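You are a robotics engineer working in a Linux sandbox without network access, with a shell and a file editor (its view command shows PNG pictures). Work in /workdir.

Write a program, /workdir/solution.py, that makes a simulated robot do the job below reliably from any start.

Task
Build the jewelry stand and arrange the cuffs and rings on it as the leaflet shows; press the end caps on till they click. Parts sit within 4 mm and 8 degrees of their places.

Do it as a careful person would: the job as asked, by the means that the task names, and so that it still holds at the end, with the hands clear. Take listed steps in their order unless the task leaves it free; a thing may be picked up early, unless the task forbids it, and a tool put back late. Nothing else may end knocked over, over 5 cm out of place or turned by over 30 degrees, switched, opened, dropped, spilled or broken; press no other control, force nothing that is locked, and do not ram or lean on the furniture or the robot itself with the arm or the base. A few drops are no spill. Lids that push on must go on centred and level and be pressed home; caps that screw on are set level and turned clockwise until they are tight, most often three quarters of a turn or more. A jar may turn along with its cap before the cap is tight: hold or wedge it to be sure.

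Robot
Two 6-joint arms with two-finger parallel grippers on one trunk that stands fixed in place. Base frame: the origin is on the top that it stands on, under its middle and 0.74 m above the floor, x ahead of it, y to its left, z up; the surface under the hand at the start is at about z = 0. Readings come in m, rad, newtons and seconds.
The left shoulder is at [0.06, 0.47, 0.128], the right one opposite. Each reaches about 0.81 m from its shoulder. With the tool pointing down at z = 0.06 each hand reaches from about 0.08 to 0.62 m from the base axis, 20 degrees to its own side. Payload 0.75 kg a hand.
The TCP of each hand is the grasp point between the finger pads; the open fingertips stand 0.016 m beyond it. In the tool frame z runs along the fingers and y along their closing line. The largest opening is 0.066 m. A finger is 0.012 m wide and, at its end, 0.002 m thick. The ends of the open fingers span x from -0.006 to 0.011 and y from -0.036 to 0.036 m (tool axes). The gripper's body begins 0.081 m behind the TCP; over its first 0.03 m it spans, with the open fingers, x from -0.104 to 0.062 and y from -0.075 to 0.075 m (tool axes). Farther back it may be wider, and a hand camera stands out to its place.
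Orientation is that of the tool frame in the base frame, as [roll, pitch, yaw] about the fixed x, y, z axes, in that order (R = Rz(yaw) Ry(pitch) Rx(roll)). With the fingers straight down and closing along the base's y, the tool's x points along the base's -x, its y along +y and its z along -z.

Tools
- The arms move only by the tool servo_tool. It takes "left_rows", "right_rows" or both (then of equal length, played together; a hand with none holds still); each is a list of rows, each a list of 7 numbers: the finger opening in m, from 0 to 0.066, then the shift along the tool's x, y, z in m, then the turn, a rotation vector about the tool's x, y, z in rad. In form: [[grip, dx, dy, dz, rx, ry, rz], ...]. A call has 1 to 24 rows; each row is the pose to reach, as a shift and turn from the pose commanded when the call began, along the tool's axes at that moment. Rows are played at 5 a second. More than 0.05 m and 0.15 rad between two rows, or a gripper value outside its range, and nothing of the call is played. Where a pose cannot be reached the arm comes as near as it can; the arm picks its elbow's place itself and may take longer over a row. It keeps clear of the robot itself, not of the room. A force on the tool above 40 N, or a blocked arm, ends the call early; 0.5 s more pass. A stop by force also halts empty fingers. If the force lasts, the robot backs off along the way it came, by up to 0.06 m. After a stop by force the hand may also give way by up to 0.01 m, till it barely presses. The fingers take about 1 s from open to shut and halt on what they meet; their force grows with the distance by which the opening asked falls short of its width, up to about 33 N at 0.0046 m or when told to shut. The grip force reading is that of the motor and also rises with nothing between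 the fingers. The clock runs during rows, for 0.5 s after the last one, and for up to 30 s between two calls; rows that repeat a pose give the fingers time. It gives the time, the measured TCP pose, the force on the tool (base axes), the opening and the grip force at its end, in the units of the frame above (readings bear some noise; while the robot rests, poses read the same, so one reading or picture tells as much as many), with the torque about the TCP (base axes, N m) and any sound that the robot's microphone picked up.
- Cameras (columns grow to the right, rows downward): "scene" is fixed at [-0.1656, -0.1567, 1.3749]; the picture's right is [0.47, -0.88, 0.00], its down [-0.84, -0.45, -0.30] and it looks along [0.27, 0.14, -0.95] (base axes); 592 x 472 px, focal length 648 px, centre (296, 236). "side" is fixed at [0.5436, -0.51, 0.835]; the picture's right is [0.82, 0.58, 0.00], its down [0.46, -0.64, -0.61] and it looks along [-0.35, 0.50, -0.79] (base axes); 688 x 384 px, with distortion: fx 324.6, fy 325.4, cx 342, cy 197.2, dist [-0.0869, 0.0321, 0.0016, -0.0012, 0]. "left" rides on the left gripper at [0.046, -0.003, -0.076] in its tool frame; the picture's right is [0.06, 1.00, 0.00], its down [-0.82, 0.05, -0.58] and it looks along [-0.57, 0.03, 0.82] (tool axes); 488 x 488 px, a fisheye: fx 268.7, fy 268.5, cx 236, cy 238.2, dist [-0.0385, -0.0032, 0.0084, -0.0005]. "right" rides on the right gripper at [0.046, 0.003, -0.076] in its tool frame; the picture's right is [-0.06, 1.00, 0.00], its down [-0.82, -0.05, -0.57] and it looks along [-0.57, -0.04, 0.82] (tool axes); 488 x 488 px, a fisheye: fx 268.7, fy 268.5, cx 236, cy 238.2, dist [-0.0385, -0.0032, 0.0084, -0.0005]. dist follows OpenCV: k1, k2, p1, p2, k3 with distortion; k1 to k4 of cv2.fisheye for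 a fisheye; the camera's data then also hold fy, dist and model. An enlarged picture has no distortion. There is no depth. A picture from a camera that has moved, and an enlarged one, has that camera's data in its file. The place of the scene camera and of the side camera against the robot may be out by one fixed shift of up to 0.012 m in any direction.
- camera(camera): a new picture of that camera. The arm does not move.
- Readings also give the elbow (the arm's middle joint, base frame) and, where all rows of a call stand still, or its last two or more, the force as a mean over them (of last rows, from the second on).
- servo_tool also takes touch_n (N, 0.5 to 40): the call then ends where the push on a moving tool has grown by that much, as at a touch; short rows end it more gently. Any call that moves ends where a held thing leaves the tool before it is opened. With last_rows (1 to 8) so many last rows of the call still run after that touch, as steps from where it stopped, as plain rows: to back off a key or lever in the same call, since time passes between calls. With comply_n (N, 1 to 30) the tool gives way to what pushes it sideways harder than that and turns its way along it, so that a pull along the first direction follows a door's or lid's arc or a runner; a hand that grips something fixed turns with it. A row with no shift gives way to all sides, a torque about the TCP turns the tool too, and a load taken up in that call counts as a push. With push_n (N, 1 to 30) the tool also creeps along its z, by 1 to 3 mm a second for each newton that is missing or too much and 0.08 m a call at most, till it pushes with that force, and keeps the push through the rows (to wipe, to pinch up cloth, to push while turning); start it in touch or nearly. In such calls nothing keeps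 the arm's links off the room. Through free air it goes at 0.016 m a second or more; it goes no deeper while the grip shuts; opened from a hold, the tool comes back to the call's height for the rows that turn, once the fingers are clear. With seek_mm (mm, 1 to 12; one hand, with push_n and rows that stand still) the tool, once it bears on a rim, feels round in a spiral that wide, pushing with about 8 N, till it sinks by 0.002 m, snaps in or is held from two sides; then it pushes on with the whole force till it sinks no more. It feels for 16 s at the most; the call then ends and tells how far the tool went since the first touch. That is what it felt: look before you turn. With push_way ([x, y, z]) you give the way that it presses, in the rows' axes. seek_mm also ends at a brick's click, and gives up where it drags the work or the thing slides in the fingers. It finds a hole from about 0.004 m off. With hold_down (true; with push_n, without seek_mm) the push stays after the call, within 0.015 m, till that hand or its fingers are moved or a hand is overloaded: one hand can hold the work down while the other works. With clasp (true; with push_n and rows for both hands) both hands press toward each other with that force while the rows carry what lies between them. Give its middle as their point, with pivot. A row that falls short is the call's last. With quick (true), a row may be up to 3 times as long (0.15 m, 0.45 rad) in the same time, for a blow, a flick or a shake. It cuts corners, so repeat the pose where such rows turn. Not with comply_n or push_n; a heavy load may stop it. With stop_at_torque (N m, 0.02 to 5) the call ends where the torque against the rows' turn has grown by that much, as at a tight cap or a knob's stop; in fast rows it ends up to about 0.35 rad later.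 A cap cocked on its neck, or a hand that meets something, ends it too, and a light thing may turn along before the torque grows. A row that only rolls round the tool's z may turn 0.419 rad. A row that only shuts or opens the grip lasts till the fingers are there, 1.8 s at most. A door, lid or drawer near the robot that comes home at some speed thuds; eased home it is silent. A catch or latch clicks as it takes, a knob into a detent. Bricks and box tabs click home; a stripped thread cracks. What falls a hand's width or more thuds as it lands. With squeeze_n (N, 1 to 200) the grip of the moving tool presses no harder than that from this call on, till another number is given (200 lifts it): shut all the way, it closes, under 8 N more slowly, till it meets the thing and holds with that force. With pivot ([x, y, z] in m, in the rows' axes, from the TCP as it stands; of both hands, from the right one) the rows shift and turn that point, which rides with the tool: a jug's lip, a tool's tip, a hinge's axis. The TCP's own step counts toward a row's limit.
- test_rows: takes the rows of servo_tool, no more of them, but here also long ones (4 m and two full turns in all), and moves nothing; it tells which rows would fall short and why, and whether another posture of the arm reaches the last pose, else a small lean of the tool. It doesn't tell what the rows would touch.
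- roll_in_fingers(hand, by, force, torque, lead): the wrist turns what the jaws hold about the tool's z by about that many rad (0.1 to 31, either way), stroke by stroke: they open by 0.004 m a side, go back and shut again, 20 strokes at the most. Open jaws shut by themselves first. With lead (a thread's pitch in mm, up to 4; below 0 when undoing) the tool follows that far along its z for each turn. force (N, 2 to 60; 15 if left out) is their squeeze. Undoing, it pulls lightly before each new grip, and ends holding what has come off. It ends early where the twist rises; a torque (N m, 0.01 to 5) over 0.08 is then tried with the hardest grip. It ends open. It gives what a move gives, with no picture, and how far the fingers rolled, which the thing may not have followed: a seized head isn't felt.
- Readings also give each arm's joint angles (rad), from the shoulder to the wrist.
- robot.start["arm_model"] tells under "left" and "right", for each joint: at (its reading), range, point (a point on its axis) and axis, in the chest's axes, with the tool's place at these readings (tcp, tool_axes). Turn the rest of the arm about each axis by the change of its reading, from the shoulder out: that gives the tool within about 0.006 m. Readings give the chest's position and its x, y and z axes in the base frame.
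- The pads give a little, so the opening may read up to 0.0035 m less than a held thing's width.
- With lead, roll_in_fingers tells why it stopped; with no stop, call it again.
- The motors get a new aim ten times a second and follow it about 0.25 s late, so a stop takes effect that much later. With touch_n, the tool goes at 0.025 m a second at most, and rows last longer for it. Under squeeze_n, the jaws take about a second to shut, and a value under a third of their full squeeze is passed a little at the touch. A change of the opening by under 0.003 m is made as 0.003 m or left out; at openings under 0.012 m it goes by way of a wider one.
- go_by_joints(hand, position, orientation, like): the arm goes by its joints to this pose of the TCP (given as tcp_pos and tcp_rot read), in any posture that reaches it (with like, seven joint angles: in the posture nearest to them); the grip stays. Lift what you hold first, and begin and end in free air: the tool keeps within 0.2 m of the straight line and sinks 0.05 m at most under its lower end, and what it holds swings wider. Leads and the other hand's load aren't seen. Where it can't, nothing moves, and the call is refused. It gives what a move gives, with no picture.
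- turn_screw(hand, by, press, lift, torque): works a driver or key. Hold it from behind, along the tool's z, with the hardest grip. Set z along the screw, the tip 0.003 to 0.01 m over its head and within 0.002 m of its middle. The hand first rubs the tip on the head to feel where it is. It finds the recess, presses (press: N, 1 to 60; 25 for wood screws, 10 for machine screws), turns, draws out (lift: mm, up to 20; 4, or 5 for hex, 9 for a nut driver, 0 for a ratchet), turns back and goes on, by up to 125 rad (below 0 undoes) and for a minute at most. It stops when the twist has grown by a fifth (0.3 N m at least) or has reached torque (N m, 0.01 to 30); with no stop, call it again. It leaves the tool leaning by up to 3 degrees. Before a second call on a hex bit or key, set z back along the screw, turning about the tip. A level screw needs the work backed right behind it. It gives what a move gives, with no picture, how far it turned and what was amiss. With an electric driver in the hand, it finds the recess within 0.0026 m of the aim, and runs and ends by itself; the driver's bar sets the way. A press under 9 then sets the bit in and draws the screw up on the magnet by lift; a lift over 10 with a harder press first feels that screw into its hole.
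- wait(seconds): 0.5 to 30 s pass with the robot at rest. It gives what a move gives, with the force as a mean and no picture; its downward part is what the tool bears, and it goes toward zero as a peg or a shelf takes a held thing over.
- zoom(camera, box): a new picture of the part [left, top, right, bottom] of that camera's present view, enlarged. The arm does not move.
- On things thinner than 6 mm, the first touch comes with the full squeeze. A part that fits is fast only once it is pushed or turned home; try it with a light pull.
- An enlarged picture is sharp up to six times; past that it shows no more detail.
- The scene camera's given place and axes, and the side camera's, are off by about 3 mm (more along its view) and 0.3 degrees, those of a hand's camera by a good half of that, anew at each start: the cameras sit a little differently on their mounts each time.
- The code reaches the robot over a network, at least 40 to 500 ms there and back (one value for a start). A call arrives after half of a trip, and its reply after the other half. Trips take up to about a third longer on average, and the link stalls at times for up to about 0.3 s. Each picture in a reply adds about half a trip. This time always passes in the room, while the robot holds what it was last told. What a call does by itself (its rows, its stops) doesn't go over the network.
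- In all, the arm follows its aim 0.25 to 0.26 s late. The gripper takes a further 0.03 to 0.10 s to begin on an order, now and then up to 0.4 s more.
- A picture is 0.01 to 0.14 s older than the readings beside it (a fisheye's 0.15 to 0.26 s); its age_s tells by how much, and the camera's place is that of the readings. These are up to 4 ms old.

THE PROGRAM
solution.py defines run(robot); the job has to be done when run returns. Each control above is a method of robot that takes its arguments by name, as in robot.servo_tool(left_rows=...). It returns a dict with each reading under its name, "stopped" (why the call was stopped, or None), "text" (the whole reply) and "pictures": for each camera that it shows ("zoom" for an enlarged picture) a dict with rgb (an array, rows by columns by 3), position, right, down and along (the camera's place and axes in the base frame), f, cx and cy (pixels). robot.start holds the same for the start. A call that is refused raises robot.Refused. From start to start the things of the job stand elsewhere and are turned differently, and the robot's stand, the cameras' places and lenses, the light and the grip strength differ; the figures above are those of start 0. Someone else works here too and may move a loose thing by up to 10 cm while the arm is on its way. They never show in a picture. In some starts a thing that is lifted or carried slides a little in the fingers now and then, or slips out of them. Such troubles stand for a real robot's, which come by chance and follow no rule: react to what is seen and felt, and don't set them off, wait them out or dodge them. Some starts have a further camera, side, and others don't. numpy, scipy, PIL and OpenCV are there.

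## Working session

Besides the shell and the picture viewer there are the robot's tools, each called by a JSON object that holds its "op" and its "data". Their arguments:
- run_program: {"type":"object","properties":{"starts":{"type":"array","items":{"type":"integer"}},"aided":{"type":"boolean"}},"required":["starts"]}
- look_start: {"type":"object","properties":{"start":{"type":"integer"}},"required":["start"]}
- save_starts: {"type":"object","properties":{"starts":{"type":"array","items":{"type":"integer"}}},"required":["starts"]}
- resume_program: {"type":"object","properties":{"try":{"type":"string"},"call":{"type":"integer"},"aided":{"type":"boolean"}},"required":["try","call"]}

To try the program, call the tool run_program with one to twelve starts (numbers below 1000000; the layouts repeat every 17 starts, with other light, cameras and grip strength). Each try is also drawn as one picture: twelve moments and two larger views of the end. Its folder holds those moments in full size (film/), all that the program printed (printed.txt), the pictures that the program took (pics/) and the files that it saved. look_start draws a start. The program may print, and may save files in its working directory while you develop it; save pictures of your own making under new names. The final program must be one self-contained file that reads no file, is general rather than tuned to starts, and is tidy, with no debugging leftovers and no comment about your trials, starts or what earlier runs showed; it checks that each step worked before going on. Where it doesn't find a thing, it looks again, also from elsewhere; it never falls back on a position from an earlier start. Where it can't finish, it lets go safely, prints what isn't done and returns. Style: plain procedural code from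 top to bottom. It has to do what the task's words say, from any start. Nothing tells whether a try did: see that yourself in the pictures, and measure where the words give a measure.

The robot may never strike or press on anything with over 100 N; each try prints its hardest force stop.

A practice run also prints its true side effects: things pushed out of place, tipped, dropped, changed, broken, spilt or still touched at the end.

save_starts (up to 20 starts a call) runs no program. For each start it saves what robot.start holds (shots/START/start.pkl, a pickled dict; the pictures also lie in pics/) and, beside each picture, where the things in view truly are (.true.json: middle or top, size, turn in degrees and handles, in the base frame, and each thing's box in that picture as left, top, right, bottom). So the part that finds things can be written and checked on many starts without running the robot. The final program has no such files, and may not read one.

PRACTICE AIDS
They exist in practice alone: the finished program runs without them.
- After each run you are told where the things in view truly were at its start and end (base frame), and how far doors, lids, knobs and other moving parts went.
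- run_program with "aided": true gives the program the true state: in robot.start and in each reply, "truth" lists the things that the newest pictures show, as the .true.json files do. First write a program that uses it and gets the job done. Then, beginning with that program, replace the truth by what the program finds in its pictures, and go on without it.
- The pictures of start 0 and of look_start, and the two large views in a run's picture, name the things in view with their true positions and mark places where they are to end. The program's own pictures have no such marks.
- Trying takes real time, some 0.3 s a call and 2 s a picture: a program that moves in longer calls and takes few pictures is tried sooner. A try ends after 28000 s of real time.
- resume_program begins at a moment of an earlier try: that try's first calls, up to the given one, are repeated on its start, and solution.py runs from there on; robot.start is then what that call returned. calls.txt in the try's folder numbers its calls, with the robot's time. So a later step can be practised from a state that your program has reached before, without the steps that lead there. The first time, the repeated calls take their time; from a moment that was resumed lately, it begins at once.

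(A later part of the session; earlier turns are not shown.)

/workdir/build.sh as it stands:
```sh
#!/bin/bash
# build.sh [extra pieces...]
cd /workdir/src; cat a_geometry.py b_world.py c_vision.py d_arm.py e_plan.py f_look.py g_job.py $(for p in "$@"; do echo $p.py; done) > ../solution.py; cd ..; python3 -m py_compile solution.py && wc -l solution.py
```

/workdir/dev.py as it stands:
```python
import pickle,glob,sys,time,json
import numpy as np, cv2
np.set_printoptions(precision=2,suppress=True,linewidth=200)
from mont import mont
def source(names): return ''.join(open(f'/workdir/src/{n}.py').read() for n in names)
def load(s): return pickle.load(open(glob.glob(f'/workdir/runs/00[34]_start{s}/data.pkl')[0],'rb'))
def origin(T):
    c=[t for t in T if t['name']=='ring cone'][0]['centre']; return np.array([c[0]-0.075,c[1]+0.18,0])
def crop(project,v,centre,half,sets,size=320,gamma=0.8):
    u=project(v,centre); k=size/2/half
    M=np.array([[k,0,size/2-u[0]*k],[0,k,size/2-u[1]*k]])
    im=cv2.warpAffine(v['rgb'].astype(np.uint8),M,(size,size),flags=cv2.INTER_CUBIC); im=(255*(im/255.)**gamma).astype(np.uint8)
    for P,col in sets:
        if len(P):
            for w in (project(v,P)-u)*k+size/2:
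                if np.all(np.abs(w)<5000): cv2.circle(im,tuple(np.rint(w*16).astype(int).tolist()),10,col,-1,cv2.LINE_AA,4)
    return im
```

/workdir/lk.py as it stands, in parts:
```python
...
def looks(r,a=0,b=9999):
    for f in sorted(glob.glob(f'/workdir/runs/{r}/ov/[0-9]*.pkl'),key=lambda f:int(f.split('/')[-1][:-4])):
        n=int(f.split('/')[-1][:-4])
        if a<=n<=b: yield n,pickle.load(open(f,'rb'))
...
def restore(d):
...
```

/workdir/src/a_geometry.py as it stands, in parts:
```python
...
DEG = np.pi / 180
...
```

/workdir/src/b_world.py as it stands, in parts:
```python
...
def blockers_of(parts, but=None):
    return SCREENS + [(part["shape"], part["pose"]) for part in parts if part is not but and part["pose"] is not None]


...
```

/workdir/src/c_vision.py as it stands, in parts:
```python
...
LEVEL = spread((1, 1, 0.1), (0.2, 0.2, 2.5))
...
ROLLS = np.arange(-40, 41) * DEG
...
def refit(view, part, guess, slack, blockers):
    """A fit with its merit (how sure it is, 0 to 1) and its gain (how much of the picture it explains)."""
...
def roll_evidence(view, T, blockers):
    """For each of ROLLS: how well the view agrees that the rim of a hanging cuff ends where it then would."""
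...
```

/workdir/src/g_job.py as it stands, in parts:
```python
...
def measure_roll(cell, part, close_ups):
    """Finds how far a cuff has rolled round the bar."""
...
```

```bash
cd /workdir && cat lk.py r3.py ed.py tr.py; grep -n "lower" runs/028*/log.txt | awk '$5>14' | cut -c1-170
```

```text
from tp import *
def looks(r,a=0,b=9999):
    for f in sorted(glob.glob(f'/workdir/runs/{r}/ov/[0-9]*.pkl'),key=lambda f:int(f.split('/')[-1][:-4])):
        n=int(f.split('/')[-1][:-4])
        if a<=n<=b: yield n,pickle.load(open(f,'rb'))
_c={}
def restore(d):
    if 'c' not in _c: _c['c']=fake(d["O"])
    cell=_c['c']; rgb=cv2.imdecode(d['png'],1)
    v=make_view(dict(rgb=rgb,f=d['f'][0],fy=d['f'][1],cx=d['centre'][0]+.5,cy=d['centre'][1]+.5,model='fisheye',dist=d['fisheye']),d['T'])
    v.update(free=np.unpackbits(d['free'])[:rgb[...,0].size].reshape(rgb.shape[:2]),doubt=d['doubt'],tool=d['tool']); held=None
    for p,(n,T) in zip(cell['parts'],d['parts']):
        p['pose']=T; p['seat']=None
        if T is not None:
            for s in cell['seats']:
                if s['name']==n and norm((s['pose']-T)[:3,3])<0.007: p['seat']=s; s['part']=p
        elif d['held'] and d['held'][0]==n and held is None: held=p; p['in hand']=d['held'][1]
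    t=d['truth']; return cell,v,held,(t['things'] if isinstance(t,dict) else t)
from lk import *
from r1 import zoomed
import sys,os
r=sys.argv[1]; keep=[int(x) for x in sys.argv[2:]]; Z_=[]
for n,d in looks(r):
    if os.path.exists(f'runs/{r}/ov/z{n:03d}.pkl') and (not keep or n in keep):
        cell,v,held,truth=restore(d); Z_.append(zoomed(v,pickle.load(open(f'runs/{r}/ov/z{n:03d}.pkl','rb'))['zoom']))
for s in cell['seats'][5:9]:
    p=s['part']; measure_roll(cell,p,Z_); print(p['name'],np.degrees(step_to(nearest_alike(p,s['pose'],p['pose']),p['pose'])[3:]).round(),sits_in(p,s,.0033))
    roll = step_to(nearest_alike(p, s["pose"], p["pose"]), p["pose"])[4]; back=np.clip(roll,-12*DEG,12*DEG)
    print([round(best_move(arm, p, grasp_costs(arm, p, rolled(p["pose"], -roll), 0),dict(pose=rolled(s["pose"], -back), entry=0))['cost'],1) for arm in cell["arms"]])
def sub(path,a,b,n=1):
    path='/workdir/src/'+path+'.py'
    s=open(path).read(); assert s.count(a)==n,(path,a,s.count(a)); open(path,'w').write(s.replace(a,b))
def func(path,name,new):
    import re
    path='/workdir/src/'+path+'.py'; s=open(path).read()
    i=s.index('\ndef '+name+'(')+1; m=re.search(r'\n\n\n(?=\S)',s[i:]); j=i+m.start() if m else len(s.rstrip('\n'))
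    open(path,'w').write(s[:i]+new.strip('\n')+s[j:] if new else s[:i-2]+s[j:])
import sys,glob,pickle,numpy as np
np.set_printoptions(precision=0,suppress=True,linewidth=200)
r,a,b=sys.argv[1],int(sys.argv[2]),int(sys.argv[3]); names=sys.argv[4:]; last=None
for f in sorted(glob.glob(f'/workdir/runs/{r}/ov/[0-9]*.pkl'),key=lambda f:int(f.split('/')[-1][:-4])):
    n=int(f.split('/')[-1][:-4])
    if not a<=n<=b: continue
    d=pickle.load(open(f,'rb')); T=d['truth']; T=T['things'] if isinstance(T,dict) else T
    s=' '.join('%s%s t%s'%(t['name'].split()[0][:3],((np.array(t['centre'])-d['O'])*1e3).round().astype(int).tolist(),t.get('tilt')) for t in T if any(k in t['name'] for k in names)).replace(', ',',')
    own=' '.join('%s'%(p[:3,3]*1e3).round(1).tolist() for k,p in d['parts'] if p is not None and names[0] in k)
    if (s,own)!=last: print(n,s,'| own',own)
    last=s,own
runs/028_start1022/log.txt:87:227   lower 106 11.7 of 13 [ 34.6 -85.8  82.7][  0.   0. -90.] err[-0.4  0.2 -0.3] tilt 1/1
runs/028_start1022/log.txt:96:239   lower 114 11.3 of 13 [ 36.8 -85.   82.4][  1.   0. -90.] err[-0.2  0.  -0.6] tilt 1/1
runs/028_start1022/log.txt:105:251   lower 122 -0.7 of 13 [ 35.8 -85.5  70.4][  0.   0. -90.] err[-0.2 -0.5 -0.6] tilt 0/1
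runs/028_start1022/log.txt:143:324   lower 157 -0.1 of 0 [-134.   -14.9   26.7][90.  0. 90.] err[ 0.  -0.9 -0.3] tilt 90/90
runs/028_start1022/log.txt:186:394   lower 196 0.4 of 13 [35.3 86.  71.4][-0.  0. 90.] err[ 0.3 -0.   0.4] tilt 0/0
runs/028_start1022/log.txt:222:455   lower 229 -0.1 of 44 [35.6 -0.8 98. ][  0.  -1. -90.] err[-0.4 -0.8 -0. ] tilt 1/12
runs/028_start1022/log.txt:270:528   lower 273 -0.2 of 9 [ 34.6 -86.1 123.9][  0.  -1. -90.] err[-0.4 -0.1 -0.1] tilt 1/2
runs/028_start1022/log.txt:289:564   lower 292 1.2 of 0
runs/028_start1022/log.txt:337:657   lower 346 0.9 of 9 [ 35.4  85.  124.9][-1.  0. 90.] err[-0.6 -0.   0.9] tilt 1/2
runs/028_start1022/log.txt:355:685   lower 363 0.7 of 0
runs/028_start1022/log.txt:405:780   lower 420 7.5 of 45 [35.2 53.9 96. ][ -0.   0. -90.] err[ 0.2 -0.1  1. ] tilt 0/0
runs/028_start1022/log.txt:460:871   lower 473 5.3 of 45 [35.6 17.3 93.8][-0.  0. 90.] err[-0.5  0.3  1.8] tilt 0/1
runs/028_start1022/log.txt:515:972   lower 528 3.7 of 45 [ 35.2 -17.9  92.1][ 0.  0. 90.] err[0.3 0.1 0.1] tilt 0/1
runs/028_start1022/log.txt:571:1058   lower 582 4.4 of 45 [ 35.8 -53.8  92.9][  0.   0. -90.] err[-0.2  0.2  0.9] tilt 0/0
runs/028_start1022/log.txt:620:1137   lower 626 -0.6 of 13 [-41.8 -24.9  48.4][  0.   0. -45.] err[ 1.2  0.1 -0.6] tilt 0/1
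runs/028_start1022/log.txt:658:1190   lower 657 -1.7 of 13 [-41.7 -79.2  47.3][  0.   0. -15.] err[ 1.3  0.8 -1.7] tilt 0/1
runs/028_start1022/log.txt:700:1258   lower 696 0.7 of 53 [-40.9 -23.8  34.2][ -1.   0. 150.] err[0.1 0.2 0.2] tilt 1/0
runs/028_start1022/log.txt:749:1336   lower 741 -0.4 of 53 [-40.9 -79.   33.1][  0.   0. -45.] err[ 0.1  0.  -0.9] tilt 0/0
runs/028_start1022/log.txt:793:1408   lower 782 -1.5 of 44 [-41.3 -24.1  41. ][   0.    0. -120.] err[ 0.7 -0.1 -2. ] tilt 0/0
runs/028_start1022/log.txt:833:1476   lower 819 0.0 of 44 [-40.7 -78.   42.5][  1.   0. -45.] err[-0.7 -0.  -0.5] tilt 1/0
runs/028_start1022/log.txt:877:1552   lower 859 -0.3 of 13 [-35.3  59.2  28.7][-0. -0. 30.] err[ 0.7  0.2 -0.3] tilt 0/0
runs/028_start1025/log.txt:75:191   lower 94 0.7 of 13 [ 35.9 -86.4  71.7][-0.  0. 90.] err[-0.1 -0.4  0.7] tilt 0/1
runs/028_start1025/log.txt:132:310   lower 161 -0.2 of 0 [-250.3 -135.7    7.7][-70.  89. -70.] err[-0.3  1.3 -0.3] tilt 90/90
runs/028_start1025/log.txt:175:381   lower 200 0.7 of 13 [34.9 86.  71.8][-0. -0. 90.] err[-0.1  1.  -0.2] tilt 0/1
runs/028_start1025/log.txt:227:464   lower 249 -0.7 of 44 [35.6 -0.6 97.4][  0.  -0. -90.] err[ 0.6 -1.6 -0.6] tilt 1/11
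runs/028_start1025/log.txt:277:540   lower 295 8.9 of 9 [ 36.3 -84.4 132.9][-0. -1. 90.] err[ 0.3  0.6 -0.1] tilt 1/1
runs/028_start1025/log.txt:294:562   lower 311 0.6 of 9 [ 34.  -87.2 124.6][-0. -0. 90.] err[ 0.   0.8 -0.4] tilt 0/1
runs/028_start1025/log.txt:316:594   lower 332 1.4 of 0
runs/028_start1025/log.txt:358:663   lower 375 0.3 of 9 [ 35.1  86.  124.3][-0.  0. 90.] err[-0.9  0.   0.3] tilt 0/1
runs/028_start1025/log.txt:375:684   lower 390 1.2 of 0
runs/028_start1025/log.txt:419:754   lower 436 3.5 of 45 [33.1 54.3 92. ][ 0. -0. 90.] err[0.1 0.3 1. ] tilt 0/1
runs/028_start1025/log.txt:467:830   lower 482 43.7 of 45 [ 34.2  16.9 132.3][  0.   0. -90.] err[ 1.2 -0.1  0.3] tilt 0/13
runs/028_start1025/log.txt:485:854   lower 499 7.3 of 45 [34.6 18.7 95.8][  0.  -0. -90.] err[ 0.6 -0.3 -0.2] tilt 0/13
runs/028_start1025/log.txt:541:936   lower 553 13.2 of 45 [ 36.1 -17.4 101.7][ 0. -0. 90.] err[ 0.1 -0.4 -0.3] tilt 0/1
runs/028_start1025/log.txt:548:945   lower 559 47.6 of 45 [ 36.  -17.5 136.1][-0. -0. 90.] err[-0.   0.5  0.1] tilt 1/1
runs/028_start1025/log.txt:564:967   lower 574 2.2 of 45 [ 36.4 -18.4  90.7][-0. -0. 90.] err[-0.6  0.6 -0.3] tilt 0/1
runs/028_start1025/log.txt:612:1046   lower 620 4.9 of 45 [ 35.1 -55.   93.3][ -0.  -0. -90.] err[0.1 1.  0.3] tilt 0/0
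runs/028_start1025/log.txt:667:1132   lower 671 0.0 of 13 [-41.8 -25.3  49.1][  0.   0. -75.] err[ 0.2 -0.3  0.1] tilt 0/0
runs/028_start1025/log.txt:715:1199   lower 713 -1.3 of 13 [-40.5 -79.4  47.7][  1.  -0. -15.] err[ 1.5  0.6 -1.3] tilt 1/0
runs/028_start1025/log.txt:764:1274   lower 758 -0.1 of 53 [-41.3 -23.4  33.5][ -1.  -0. 135.] err[ 0.7  0.6 -0.5] tilt 1/0
runs/028_start1025/log.txt:806:1348   lower 798 1.6 of 53 [-41.4 -79.1  35.1][ -0.  -0. 120.] err[ 0.6 -1.1  1.1] tilt 1/0
runs/028_start1025/log.txt:862:1465   lower 866 -0.3 of 44 [-40.7 -24.7  42.2][  -0.    0. -165.] err[ 0.3  0.3 -0.8] tilt 0/0
runs/028_start1025/log.txt:913:1549   lower 915 2.1 of 44 [-42.  -79.8  44.6][ -0.  -0. 120.] err[-0.   0.2  1.6] tilt 0/0
runs/028_start1025/log.txt:963:1633   lower 963 -0.2 of 13 [-35.8  59.8  28.9][-1.  0. 75.] err[ 1.2  0.8 -0.1] tilt 1/0
runs/028_start1035/log.txt:84:204   lower 100 -0.2 of 13 [ 35.7 -88.1  70.8][-0.  1. 90.] err[-0.3 -1.1 -0.2] tilt 1/1
runs/028_start1035/log.txt:126:259   lower 135 -1.2 of 13 [34.7 86.5 69.8][-0.  0. 90.] err[ 0.7 -0.5 -1.2] tilt 0/1
runs/028_start1035/log.txt:167:322   lower 172 -0.5 of 44 [35.3 -1.2 97.5][  0.  -0. -90.] err[-0.7 -0.2 -0.5] tilt 0/81
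runs/028_start1035/log.txt:205:380   lower 206 0.7 of 9 [ 35.1 -85.7 124.8][-0. -1. 91.] err[0.1 0.3 0.8] tilt 1/1
runs/028_start1035/log.txt:223:407   lower 223 1.3 of 0
runs/028_start1035/log.txt:263:480   lower 269 0.3 of 9 [ 35.8  84.8 124.3][  0.  -0. -90.] err[-0.2 -0.2  0.3] tilt 1/1
runs/028_start1035/log.txt:280:502   lower 284 0.8 of 0
runs/028_start1035/log.txt:316:568   lower 324 -0.4 of 0 [-250.3   -7.3   18.7][ 0. -0.  0.] err[ 1.7  0.6 -1.3] tilt 0/0
runs/028_start1035/log.txt:351:630   lower 358 2.8 of 45 [34.7 53.9 91.3][ -0.  -0. -90.] err[ 0.7 -0.   1.3] tilt 0/1
runs/028_start1035/log.txt:386:687   lower 391 -0.5 of 0 [-250.4   -5.8   18.6][ 0. -0.  0.] err[ 2.6  0.2 -1.4] tilt 0/1
runs/028_start1035/log.txt:429:760   lower 433 4.6 of 45 [34.6 17.9 93.1][ -0.  -0. -90.] err[-0.4 -0.1  2.1] tilt 0/1
runs/028_start1035/log.txt:474:824   lower 474 5.5 of 45 [ 35.2 -18.   94. ][-0.  0. 90.] err[ 0.1 -0.   1. ] tilt 0/1
runs/028_start1035/log.txt:524:902   lower 522 5.4 of 45 [ 35.7 -52.3  93.9][-0. -0. 90.] err[-0.4 -0.3 -0.1] tilt 0/1
runs/028_start1035/log.txt:570:972   lower 563 0.3 of 13 [-41.2 -23.7  49.3][  0.   0. -60.] err[0.8 0.3 0.3] tilt 1/0
runs/028_start1035/log.txt:615:1033   lower 601 -0.8 of 13 [-41.3 -79.3  48.2][  1.  -0. -15.] err[ 0.7  0.7 -0.8] tilt 1/1
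runs/028_start1035/log.txt:665:1114   lower 649 -0.2 of 53 [-41.3 -24.   33.3][   0.    0. -120.] err[ 0.7 -0.  -0.7] tilt 0/0
runs/028_start1035/log.txt:709:1182   lower 689 13.4 of 53 [-40.9 -74.8  46.9][ 2. -1.  0.] err[-0.9  1.2 -2.1] tilt 2/3
runs/028_start1035/log.txt:720:1197   lower 699 13.3 of 53 [-41.4 -75.5  46.8][ 2. -1.  0.] err[-0.4  1.5 -2.2] tilt 2/2
runs/028_start1035/log.txt:731:1213   lower 709 13.6 of 53 [-40.  -76.1  47.1][ 1. -1.  0.] err[-0.   0.9 -2.9] tilt 1/2
runs/028_start1035/log.txt:753:1241   lower 729 -2.9 of 53 [-41.9 -78.8  30.6][ 0. -0. -0.] err[-0.9  1.2 -3.4] tilt 0/5
runs/028_start1035/log.txt:804:1330   lower 779 -0.2 of 44 [-40.7 -23.   42.3][   0.    0. -105.] err[ 0.3  0.  -0.7] tilt 0/1
runs/028_start1035/log.txt:847:1408   lower 821 -1.3 of 44 [-41.3 -80.1  41.2][   0.    0. -135.] err[-0.3 -0.1 -1.8] tilt 0/0
runs/028_start1035/log.txt:890:1479   lower 860 -0.3 of 13 [-35.1  58.6  28.7][ -0.  -0. -15.] err[-0.1 -0.4 -0.3] tilt 0/1
runs/028_start1036/log.txt:82:210   lower 99 -0.5 of 13 [ 35.1 -86.7  70.5][  0.  -0. -90.] err[ 0.1 -0.7 -0.5] tilt 0/0
runs/028_start1036/log.txt:121:264   lower 132 -0.5 of 0 [-129.9   42.3   16.4][-45.  90. -45.] err[ 0.1  0.3 -0.6] tilt 90/90
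runs/028_start1036/log.txt:164:323   lower 169 10.7 of 13 [34.2 85.8 81.7][  0.  -0. -90.] err[ 0.2 -1.2 -0.3] tilt 0/0
runs/028_start1036/log.txt:172:333   lower 176 11.6 of 13 [35.2 85.3 82.7][  0.  -1. -90.] err[-0.8 -0.7 -0.3] tilt 1/1
runs/028_start1036/log.txt:183:347   lower 186 -0.0 of 13 [35.3 85.2 71.1][  0.  -0. -90.] err[-0.7 -0.8  0.1] tilt 0/0
runs/028_start1036/log.txt:220:407   lower 220 4.1 of 44 [ 36.8  -2.1 102.1][  0.  -0. -90.] err[-0.2 -1.1 -0.9] tilt 0/10
runs/028_start1036/log.txt:231:423   lower 230 -0.3 of 44 [36.7 -2.7 97.7][  0.  -1. -90.] err[-0.3 -0.7 -0.3] tilt 1/10
runs/028_start1036/log.txt:277:494   lower 272 0.0 of 9 [ 36.3 -85.4 124. ][-1. -1. 89.] err[ 0.3  0.6 -0. ] tilt 1/3
runs/028_start1036/log.txt:295:517   lower 288 0.1 of 0
runs/028_start1036/log.txt:335:586   lower 331 10.1 of 9 [ 33.3  84.2 134.1][-0.  0. 87.] err[0.3 0.2 1.1] tilt 0/2
runs/028_start1036/log.txt:345:599   lower 340 1.2 of 9 [ 35.3  84.9 125.2][-0.  0. 87.] err[ 0.3 -0.1  1.2] tilt 0/2
runs/028_start1036/log.txt:362:620   lower 355 1.3 of 0
runs/028_start1036/log.txt:405:701   lower 405 6.5 of 45 [34.9 53.8 95. ][ -0.   0. -90.] err[-0.1 -0.2  1. ] tilt 0/1
runs/028_start1036/log.txt:445:763   lower 443 46.8 of 45 [ 35.6  19.  135.4][  0.   0. -90.] err[ 0.6 -0.   0.4] tilt 0/0
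runs/028_start1036/log.txt:461:784   lower 458 4.7 of 45 [35.4 18.6 93.2][  0.   0. -90.] err[0.4 0.6 0.2] tilt 0/0
runs/028_start1036/log.txt:512:859   lower 507 3.8 of 45 [ 35.3 -17.3  92.3][ -0.  -0. -90.] err[0.3 0.7 0.3] tilt 0/1
runs/028_start1036/log.txt:557:926   lower 550 3.9 of 45 [ 35.6 -52.8  92.4][  0.   0. -90.] err[-0.4  0.2  0.4] tilt 0/0
runs/028_start1036/log.txt:605:999   lower 593 0.1 of 13 [-41.7 -24.5  49.1][  0.   0. -60.] err[0.3 0.5 0.1] tilt 0/1
runs/028_start1036/log.txt:649:1058   lower 630 -0.1 of 13 [-41.2 -79.   48.9][  1.  -0. -15.] err[ 0.8 -0.  -0.1] tilt 1/1
runs/028_start1036/log.txt:691:1120   lower 667 -0.2 of 53 [-41.3 -24.5  33.3][ 0. -0.  0.] err[ 0.7  0.5 -0.7] tilt 0/0
runs/028_start1036/log.txt:735:1190   lower 709 -4.1 of 53 [-42.9 -80.4  29.4][180.   0.   0.] err[  0.1  -0.4 -11.6] tilt 180/15
runs/028_start1036/log.txt:783:1266   lower 754 -0.1 of 44 [-40.9 -24.1  42.3][ 0. -0.  0.] err[ 0.1  0.9 -0.7] tilt 0/0
runs/028_start1036/log.txt:826:1332   lower 794 -0.2 of 44 [-40.2 -78.5  42.3][ 0. -1. 30.] err[ 0.8  0.5 -0.7] tilt 1/0
runs/028_start1036/log.txt:878:1409   lower 842 0.3 of 13 [-36.   61.   29.4][ -0.   0. 165.] err[-0.  -0.   0.4] tilt 0/0
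```

```bash
cd /workdir && sed -n 526,572p runs/028_start1025/log.txt | cut -c1-200; sed -n 440,447p runs/028_start1036/log.txt | cut -c1-200
```

```text
917   look 540 r sup 0.72 len 0.95  corr [ 0.9  0.1 -0.6] [-0.1  0.1  0. ] rest [-0.4  0.7 -0.2 -1.1 -3.8 -1. ]
917   aim 0.67 goal [ 0.4 -0.1  0. ] err[-0.5 -0.1  0.4] tilt 0/1
919       glide 541 z145.8 miss [-0.6 -1.2 -0.3 -3.5  5.7 -1.1] F [ 2.3  2.3 -0.2] sag [ 1.  -6.6 -1.1  1.  -0.7  0.4] band [1.  1.1 1.3 1.  1.4 0.8]
921       glide 542 z145.8 miss [-0.9  0.7 -0.6  0.9 -4.1 -0. ] F [3.5 3.5 1. ] sag [-0.  -5.5 -3.7  1.8  2.3  0.3] band [0.9 1.2 1.4 0.9 1.  0.8]
922       glide 543 z145.8 miss [-0.3 -0.2  3.   3.   0.3  1.9] F [ 0.2  0.6 -0.1] sag [ 0.2 -4.4 -2.6  1.   0.5  0.7] band [0.9 1.2 1.3 0.6 0.8 0.8]
923       glide 544 z145.8 miss [-0.8 -1.  -2.3 -5.6  4.1 -0.8] F [ 2.   3.4 -0.3] sag [ 0.2 -4.3 -4.9  1.3  0.4  0.3] band [0.9 1.2 1.2 0.4 0.8 0.8]
925       glide 545 z145.8 miss [ 0.6  0.4  1.8  4.9 -4.3 -2.2] F [ 1.8  1.  -0.8] sag [ 0.2 -3.2 -5.3  1.4  2.1  0.1] band [0.9 1.2 1.3 0.5 0.7 0.8]
926       glide 546 z145.8 miss [ 0.2 -0.3  3.7  0.8 -4.  -0.9] F [ 0.  -0.6 -0.2] sag [ 0.1 -1.9 -3.3  2.8  0.3 -1.2] band [0.9 1.3 1.2 0.6 0.4 0.8]
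928       glide 547 z145.8 miss [-0.3 -0.8 -3.2 -8.6  5.3  0.4] F [-2.  -1.5 -2.2] sag [ 0.1 -3.7 -3.   3.6 -1.7 -1.8] band [0.9 1.2 1.2 1.  1.1 0.9]
929       glide 548 z140.1 miss [-0.3 -0.2 -1.5  0.3  2.4  2.6] F [-1.5 -1.5 -2.2] sag [ 0.4 -3.9 -4.3  2.3 -1.1 -0.1] band [0.9 1.2 1.1 0.6 1.  0.7]
930       glide 549 z137.6 miss [ 0.3  0.3  0.3  0.2 -0.3  0.2] F [-0.3 -1.8 -1.6] sag [ 0.4 -4.6 -2.9  2.4 -1.7 -0.2] band [0.9 1.2 1.2 0.5 1.1 0.7]
932       glide 550 z135.1 miss [-0.4 -0.5 -1.7 -1.5  2.5  0.6] F [-1.9 -1.  -0.7] sag [ 0.6 -4.5 -4.8  1.8 -1.   0.5] band [0.9 1.2 1.1 0.4 1.  0.6]
933       glide 551 z123.1 miss [ 0.2  0.1 -0.8  0.9 -0.2 -2.6] F [ 0.4  0.6 -0.6] sag [ 0.6 -4.6 -5.7  1.7  0.5  0.1] band [0.9 1.2 1.  0.4 0.8 0.7]
935       glide 552 z111.1 miss [-0.4  0.1 -2.1 -3.4  6.7  1.8] F [-0.9 -0.7 -1.1] sag [ 0.7 -6.7 -4.   0.8 -1.7  0.2] band [0.9 1.2 1.1 0.4 1.2 0.6]
936       glide 553 z106.8 miss [0.7 0.7 3.7 0.2 0.4 0.3] F [-2.7 -2.9 -1.1] sag [ 0.8 -7.6  1.9  1.6 -6.5 -1.7] band [0.9 1.2 1.5 0.4 1.8 1. ]
936   lower 553 13.2 of 45 [ 36.1 -17.4 101.7][ 0. -0. 90.] err[ 0.1 -0.4 -0.3] tilt 0/1
938       glide 554 z148.3 miss [ 0.9  0.3  2.9  9.6 -9.1 -5.8] F [2.5 2.6 1.2] err[0.4 0.2 0.4] tilt 1/1
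940       glide 555 z145.8 miss [-0.  -0.5  4.3  4.6 -6.7  0. ] F [-0.7 -2.  -0.3] sag [ 0.8 -4.4  0.7  2.2 -5.8 -1.4] band [0.9 1.3 1.5 0.9 1.8 1. ]
941       glide 556 z145.8 miss [ 0.3  0.7  0.1  7.  -4.6 -3.6] F [2.3 2.2 0.1] sag [ 0.7 -2.8 -2.9  1.7 -0.8 -1.1] band [0.9 1.4 1.7 0.7 2.2 1. ]
943       glide 557 z145.8 miss [-0.5  0.1  0.2  1.1 -0.6 -0.2] F [0.6 0.  0. ] sag [ 0.4 -2.  -4.1  1.6  0.2 -1.1] band [0.9 1.4 1.7 0.7 2.3 1. ]
944       glide 558 z143.5 miss [-1.1 -1.2 -5.  -8.5  6.3  1.9] F [-2.5 -1.4 -2.5] sag [ 0.4 -2.9 -7.5  1.5  0.6 -0.2] band [0.9 1.4 1.6 0.7 2.3 0.9]
945       glide 559 z141.0 miss [ 0.5  0.6  3.9  6.8 -6.9 -0.9] F [1.6 2.7 0.8] sag [ 0.2 -1.1 -6.9  1.8  1.6 -0.3] band [0.9 1.3 1.6 0.8 2.2 0.9]
945   lower 559 47.6 of 45 [ 36.  -17.5 136.1][-0. -0. 90.] err[-0.   0.5  0.1] tilt 1/1
947       glide 560 z148.3 miss [-0.7 -0.8 -0.3 -2.1 -0.2  3.2] F [-0.4  0.3 -0.6] err[-0.3  0.   0.2] tilt 0/1
948       glide 561 z145.8 miss [-0.8  0.2  1.1  1.1  1.2  1.4] F [0.5 0.6 0.2] sag [ 0.1 -0.5 -6.7  1.2  0.9 -0.3] band [1.  1.3 1.6 0.6 2.2 0.9]
950       glide 562 z145.8 miss [-0.6 -0.6 -2.  -6.9  1.8  2.3] F [-1.3 -2.3 -1.7] sag [-0.2 -1.3 -6.9  2.4 -0.6 -0.3] band [1.  1.3 1.6 0.4 2.3 0.9]
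951       glide 563 z145.8 miss [ 1.3  1.1  1.   6.8 -4.4 -2.2] F [1.4 1.1 0.3] sag [-0.1 -1.6 -6.   1.9  1.7 -0.1] band [1.  1.3 1.5 0.4 2.2 0.9]
952       glide 564 z145.8 miss [ 0.4  0.5  1.4  2.9 -0.6  1.4] F [ 1.7  1.4 -0.3] sag [ 0.2 -2.1 -3.9  1.2  0.7  0.4] band [1.  1.3 1.6 0.7 2.1 0.9]
954       glide 565 z145.8 miss [-0.  -0.4  1.  -2.2 -0.1  3.1] F [-2.3 -2.6 -2.6] sag [ 0.3 -2.4 -1.9  1.6 -1.8  0.8] band [1.  1.3 1.7 0.6 2.3 0.9]
956       glide 566 z144.3 miss [ 1.1  0.1 -2.  -1.9 -2.2 -5.1] F [3.6 3.7 0.4] sag [ 0.2 -3.2 -2.5  3.1  0.2 -0.6] band [1.  1.4 1.7 1.3 2.2 0.9]
957       glide 567 z141.8 miss [-0.7 -0.8 -0.4 -1.6  3.1 -0.6] F [-2.2 -2.9 -1.7] sag [ 0.4 -2.4 -4.2  2.7  0.  -0.7] band [1.  1.3 1.6 1.2 2.2 1. ]
958       glide 568 z139.3 miss [-0.8 -0.8 -5.  -8.2  8.   0.5] F [0.3 0.2 0.1] sag [ 0.4 -4.1 -6.1  2.5 -0.4 -0.6] band [1.  1.3 1.5 1.2 2.2 0.9]
960       glide 569 z136.8 miss [-1.   0.3  0.1  3.3  2.3  4.2] F [-2.1 -1.6 -2. ] sag [ 0.4 -3.5 -7.5  0.3  0.1  1.4] band [1.  1.3 1.5 1.  2.2 0.7]
961       glide 570 z124.8 miss [ 0.2 -0.3 -1.  -3.5  0.4  2.6] F [-0.4 -0.5 -1.6] sag [ 0.5 -4.5 -6.5  0.9 -1.2  2. ] band [1.  1.2 1.5 1.  2.3 0.6]
963       glide 571 z112.8 miss [ 0.6  0.4 -1.1  3.1 -1.6 -1.6] F [ 0.4  1.5 -1.8] sag [ 0.6 -4.7 -7.7  0.2  1.4  2.6] band [1.  1.2 1.5 0.9 2.1 0.5]
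964       glide 572 z106.8 miss [-0.6 -0.5  0.8 -2.6  3.3  1.2] F [-1.1 -1.9 -0.9] sag [ 0.7 -4.7 -6.6  0.3 -1.3  2.1] band [1.  1.2 1.5 0.9 2.3 0.6]
966       glide 573 z104.3 miss [ 0.4  0.3  0.9  1.1 -1.   3.4] F [ 1.   0.1 -0.1] sag [ 0.9 -5.2 -4.6 -0.1 -2.6  3.2] band [1.  1.2 1.6 0.8 2.4 0.4]
967       glide 574 z101.8 miss [ 0.3 -0.4 -2.3  1.4 -2.7 -0.3] F [-1.1 -1.9 -1.4] sag [ 1.1 -4.9 -8.2 -0.6  1.3  5. ] band [1.  1.2 1.5 0.7 2.1 0.5]
967   lower 574 2.2 of 45 [ 36.4 -18.4  90.7][-0. -0. 90.] err[-0.6  0.6 -0.3] tilt 0/1
968       glide 575 z100.8 miss [ 1.3  1.7  4.2  3.9 -7.4  0.2] F [ 0.7 -0.2  0.3] err[-0.2  0.6  0.3] tilt 0/1
970   look 577 r sup 0.66 len 0.91  corr [ 0.1 -0.1 -0.8] [0.1 0.  0. ] rest [-0.4  0.6 -0.3 -0.9 -2.6 -0. ]
970   aim 0.67 goal [ 0.4 -0.1  0. ] err[-0.3  0.6  0.2] tilt 0/1
971       glide 578 z100.8 miss [ 1.6  1.2  1.4  4.4 -6.3 -3.2] F [0.3 1.2 0.3] sag [ 1.  -5.3 -6.2  0.4  2.8  4. ] band [1.  1.2 1.5 1.1 2.  0.7]
973       glide 579 z100.8 miss [-1.2 -0.8 -1.1 -1.8  4.5 -1.9] F [ 0.3  0.5 -1.1] sag [ 0.9 -4.3 -9.1 -0.3  3.4  3.5] band [1.  1.2 1.4 0.9 2.1 0.8]
974       glide 580 z100.8 miss [ 0.3  0.6  4.   1.4 -1.7  1.7] F [-0.7  0.8 -1.2] sag [ 0.8 -4.  -5.1  0.4 -0.1  2.5] band [1.  1.2 1.3 0.7 1.9 0.8]
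976       glide 581 z100.8 miss [-0.3 -0.4 -1.4 -2.2  0.5  1.5] F [-0.2 -0.8 -0.7] sag [ 0.8 -4.2 -6.2  0.5  0.3  3.2] band [1.1 1.2 1.2 0.8 1.8 0.7]
977       glide 582 z100.8 miss [ 1.1  1.4  4.   4.4 -2.7  1.3] F [ 0.9  1.  -0.1] sag [ 0.9 -4.9 -0.8  0.6 -2.6  2.6] band [1.  1.2 0.9 0.8 1.6 0.7]
757       glide 439 z142.5 miss [ 0.  -1.2  1.5 -2.6 -1.1  1. ] F [-1.7 -1.7 -1. ] sag [ 0.6 -2.8 -1.2  1.1 -0.6  0.7] band [1.1 1.2 1.1 0.9 1.3 0.5]
758       glide 440 z142.5 miss [-1.  -0.7 -0.3 -1.5  3.8  1.8] F [-2.6 -3.2 -1. ] sag [ 0.6 -2.  -2.8  0.3 -1.1  1.4] band [1.1 1.2 1.1 0.6 1.3 0.6]
760       glide 441 z142.5 miss [-0.2  0.2 -0.5  0.5  2.8  1.7] F [-0.2 -0.3 -0.8] sag [ 0.8 -2.7 -2.2 -0.6 -1.6  2. ] band [1.1 1.2 1.  1.1 1.4 0.7]
761       glide 442 z139.5 miss [ 0.2 -0.4 -1.7  0.3 -1.1 -1.6] F [-0.1  0.8 -0.1] sag [ 1.  -1.8 -5.8 -0.4  1.5  1.9] band [1.1 1.2 0.8 1.  1.1 0.7]
763       glide 443 z137.0 miss [ 0.3  0.7  3.9  4.3 -2.2  0.4] F [ 1.2  0.5 -0.1] sag [ 1.  -1.8 -1.5 -0.7 -1.2  1.8] band [1.1 1.2 0.5 0.9 1.1 0.7]
763   lower 443 46.8 of 45 [ 35.6  19.  135.4][  0.   0. -90.] err[ 0.6 -0.   0.4] tilt 0/0
764       glide 444 z145.0 miss [-0.4 -1.4 -0.6 -8.5  1.   3.7] F [-1.8 -2.1 -1.1] err[-0.2  0.9  0.8] tilt 0/1
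765       glide 445 z142.5 miss [-1.3 -0.6  0.9 -0.5  3.8  1.9] F [-1.7 -2.6 -2.2] sag [ 0.9 -0.6 -2.5 -1.7 -2.4  2.3] band [1.1 1.1 0.4 0.7 1.2 0.7]
```

```bash
cd /workdir && cat > r4.py <<'E'
from lk import *
import tp,sys
G=tp.measure_roll.__globals__
for r in sys.argv[1:]:
  out={}
  for n,d in looks(r):
    if not d['held'] or 'cuff' not in d['held'][0]: continue
    T=d['tool']@d['held'][1]
    if abs(T[0,3]-.035)>.01 or T[2,3]<.085: continue
    cell,v,held,truth=restore(d)
    t=[x for x in truth if held['colour'] in x['name'] and 'cuff' in x['name']]
    bl=blockers_of(cell['parts'])
    res=refit(v,held,T,LEVEL,bl); e=roll_evidence(v,res['pose'],bl)
    e2=e-0.06*np.abs(ROLLS)/DEG
    out.setdefault(held['name'],[]).append('z%.0f:%+.0f(%.1f)/%s'%(T[2,3]*1e3,ROLLS[e2.argmax()]/DEG,e2.max()-e2[40],t[0].get('tilt') if t else '?'))
  for k,v in out.items(): print(r,k,*v)
E
export OMP_NUM_THREADS=1 OPENBLAS_NUM_THREADS=1; ./build.sh >/dev/null; head -20 tp.py; python3 r4.py 028_start1025 028_start1022 028_start1035 028_start1036 024_start1030 024_start1031
```

```text
from dev import *
import re
exec(source(['a_geometry','b_world','c_vision','d_arm','e_plan','f_look','g_job']))
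def fake(O):
    global go_by_joints
    go_by_joints=lambda arm,q:arm.update(q=q,command=q,adrift=False,opening=0.066)
    class R: start=load(0)['start'] if 'start' in load(0) else pickle.load(open('/workdir/shots/0/start.pkl','rb'))
    cell=set_up(R); place_robot(cell,pose(-O))
    for arm in cell['arms']: go_by_joints(arm,parking(arm))
    return cell
def err(p,truth,O):
    T=p['pose']; c=apply(T,np.array([0,0,0.004*(p['kind']=='cuff')]))
    cand=[t for t in truth if p['kind'] in t['name'].replace('earring','').replace('ring cone','cone') and (p['kind'] not in('cuff','ring') or p['colour'] in t['name'])]
    t=min(cand,key=lambda t:norm(np.array(t['centre'])-O-c)); return (c-np.array(t['centre'])+O)*1e3,t
def getview(a):
    if a.isdigit():
        s=int(a); d=load(s); O=origin(d['truth']); cell=fake(O)
        v=stitch(d['scene'],[t for t in d['tiles'] if t],pickle.load(open('ba.pkl','rb'))[1][s])
    else:
        s=int(a.split('start')[1])%17; d=load(s); O=origin(d['truth']); cell=fake(O)
028_start1025 gold cuff z158:-1(0.0)/0 z140:+0(0.0)/1 z92:+0(0.0)/1 z91:+0(0.0)/45
028_start1025 silver cuff z149:+0(0.0)/13 z140:+0(0.0)/13 z91:+0(0.0)/13
028_start1025 black cuff z160:+0(0.0)/2 z139:+0(0.0)/1 z96:+0(0.0)/1
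028_start1025 teal cuff z159:+0(0.0)/1 z138:+0(0.0)/0 z91:+0(0.0)/0
028_start1022 gold cuff z159:-1(0.1)/0 z136:-1(0.0)/0 z90:+0(0.0)/0
028_start1022 silver cuff z161:+0(0.0)/0 z138:+0(0.0)/0 z91:+0(0.0)/0
028_start1022 black cuff z159:+0(0.0)/0 z138:+0(0.0)/1 z92:+0(0.0)/1
028_start1022 teal cuff z156:-1(0.0)/1 z140:+0(0.0)/0 z92:+1(0.1)/0
028_start1035 gold cuff z159:+1(0.0)/0 z138:-1(0.0)/0 z92:+0(0.0)/1
028_start1035 silver cuff z162:+0(0.0)/0 z139:+0(0.0)/1 z91:+0(0.0)/0
028_start1035 black cuff z160:-1(0.0)/0 z139:-1(0.2)/1 z92:+0(0.0)/1 z94:+0(0.0)/4 z91:+0(0.0)/3
028_start1035 teal cuff z156:+0(0.0)/1 z139:+0(0.0)/1 z91:+0(0.0)/0
028_start1036 gold cuff z161:+0(0.0)/0 z138:+0(0.0)/1 z90:+0(0.0)/1 z93:+0(0.0)/13 z90:+0(0.0)/8
028_start1036 silver cuff z160:-1(0.0)/0 z139:-1(0.1)/0 z93:+0(0.0)/0 z95:+0(0.0)/16 z92:+0(0.0)/9 z92:+0(0.0)/9
028_start1036 black cuff z158:+0(0.0)/1 z138:+0(0.0)/1 z92:+0(0.0)/1 z93:+0(0.0)/17 z93:+0(0.0)/10 z94:-3(0.4)/3
028_start1036 teal cuff z157:-1(0.1)/1 z139:+0(0.0)/1 z93:+0(0.0)/0 z94:+0(0.0)/16
024_start1030 gold cuff z161:+1(0.0)/1 z137:+0(0.0)/1 z91:+0(0.0)/1
024_start1030 silver cuff z159:+0(0.0)/0 z139:-15(0.4)/1 z92:+0(0.0)/1
024_start1030 black cuff z158:+0(0.0)/0 z140:+0(0.0)/0 z91:+0(0.0)/0 z92:+0(0.0)/1
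024_start1030 teal cuff z158:-3(0.2)/0 z137:-1(0.3)/1 z91:+0(0.0)/1
024_start1031 gold cuff z159:-1(0.1)/0 z138:+0(0.0)/1 z95:+0(0.0)/1
024_start1031 silver cuff z158:-1(0.0)/1 z138:+1(0.0)/1 z92:+0(0.0)/2
024_start1031 black cuff z158:-1(0.1)/0 z138:-1(0.1)/0 z90:+0(0.0)/0 z90:+0(0.0)/4
024_start1031 teal cuff z156:+0(0.0)/0 z138:+0(0.0)/0 z99:+0(0.0)/0
```

```bash
cd /workdir; ls runs/028_start1025/ov | grep jpg | awk -F. '$1>=445 && $1<=505' | tr '\n' ' '; sed -n 428,470p runs/028_start1025/log.txt | grep -v glide | cut -c1-220; grep -n "silver cuff" runs/028_start1025/log.txt | head -5 | cut -c1-200
```

```text
446.jpg 451.jpg 454.jpg 465.jpg 473.jpg 502.jpg 766   look 446 l sup 0.80 len 0.73  corr [ 2.7 -0.4  0.9] [ 0.1 -0.1  0.3] rest [-0.7  0.3 -0.  -0.7 -0.5 -0.3]
766   sight 446 gold cuff 0.64/0.49 0.68/0.60 0.64/0.51 moved [ 0.3 -0.6  0.2 -0.1 -0.1  1.1] [35.2 53.8 88.7][ 0.  0. 91.] err[ 0.2 -0.2 -0.3] tilt 0/4
766 PUT gold cuff seated [35.2 53.8 88.7][ 0.  0. 91.]
766 PLAN 446 silver cuff right cost 6.2 direct w56 tilts 30 30 0.0s
774     travel 448 l 8s q [  0. -23.  94.   0. 110.   0.] miss [-7.2 -2.  -5.9 -0.6 -1.2 -8. ] 
779     travel 449 r 5s q [ 42.  -1. 123.   0.  87.  -3.] miss [ 8.3  4.9  4.   2.9 -4.4  3.9] 
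780   look 451 r sup 0.77 len 0.19  corr [ 3.2 -1.5  3.2] [-0.5  0.4  0.4] rest [ 0.3 -0.4 -0.4 -1.8  1.  -3. ]
780   sight 451 silver cuff 0.66/0.63 0.64/0.45 0.67/0.65 0.67/0.55 0.67/0.55 moved [ 0.7 -0.5 -0.9  0.2 -0.3 -0.4] [-154.7 -398.4   27.3][-0. -0. 48.] err[-1.7  0.7  3.3] tilt 0/13
784   look 454 r sup 0.70 len 0.16  corr [-2.2 -0.7  0.7] [ 0.2  0.1 -0.3] rest [ 0.1 -0.5 -0.2  0.3  1.3 -3.2]
784   sight 454 silver cuff 0.66/0.64 0.62/0.45 0.66/0.64 0.66/0.50 0.66/0.50 moved [ 0.2  0.  -0.8  0.2 -0.4  0.1] [-154.5 -398.3   26.4][-0. -0. 48.] err[-1.5  0.7  2.4] tilt 1/13
794     grip 0.0 -> 55.8 28.9
805     travel 463 r 9s q [ 51.  47.  32.  22.  76. 143.] miss [-0.6 10.9  9.6 -1.  -6.8  3.8] 
807   look 465 r sup 0.71 len 0.82  corr [-2.6  4.8  3. ] [ 1.  -0.2 -0.2] rest [-0.8 -0.1 -0.4  2.2 -4.1 -2.7]
807   inhand 465 0.71 0.70 0.74 slid [-0.9  0.   2.   0.   1.2 -0. ] err[1.  0.1 0.1] tilt 1/13
807   aim 0.66 goal [ 0.3 -0.1  0. ] err[1.  0.1 0.1] tilt 1/13
817   look 473 r sup 0.72 len 0.84  corr [-0.4  0.9 -0.2] [-0.1 -0.2 -1.5] rest [-0.6  0.1 -0.4  2.5 -4.7 -2.4]
817   aim 0.67 goal [ 0.3 -0.1  0. ] err[ 1.1 -0.3  0.6] tilt 0/13
830   lower 482 43.7 of 45 [ 34.2  16.9 132.3][  0.   0. -90.] err[ 1.2 -0.1  0.3] tilt 0/13
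17:4    found silver cuff [-155.3 -397.9   28.1][-0.  0. 48.] m0.52 err[-2.3  1.1  4.1] tilt 0/13
431:766 PLAN 446 silver cuff right cost 6.2 direct w56 tilts 30 30 0.0s
435:780   sight 451 silver cuff 0.66/0.63 0.64/0.45 0.67/0.65 0.67/0.55 0.67/0.55 moved [ 0.7 -0.5 -0.9  0.2 -0.3 -0.4] [-154.7 -398.4   27.3][-0. -0. 48.] err[-1.7  0.7  3.3] tilt 0/13
438:784   sight 454 silver cuff 0.66/0.64 0.62/0.45 0.66/0.64 0.66/0.50 0.66/0.50 moved [ 0.2  0.  -0.8  0.2 -0.4  0.1] [-154.5 -398.3   26.4][-0. -0. 48.] err[-1.5  0.7  2.4] tilt 1/13
499:872   sight 513 silver cuff 0.69/0.49 0.71/0.66 0.75/0.70 moved [-2.4  0.9  0.1  0.  -0.   0.3] [34.5 19.8 88.6][  0.   0. -90.] err[ 0.4  0.8 -0.4] tilt 1/9
```

```bash
cd /workdir && python3 - <<'E'
import cv2,numpy as np
r='runs/028_start1025/ov/'
ims=[cv2.imread(r+f'{n}.jpg') for n in (451,454,465,473)]
ims=[cv2.resize(i[150:850,130:830],(700,700)) for i in ims]
cv2.imwrite('v/a.png',np.vstack([np.hstack(ims[:2]),np.hstack(ims[2:])]))
E
```

```text
(no output)
```

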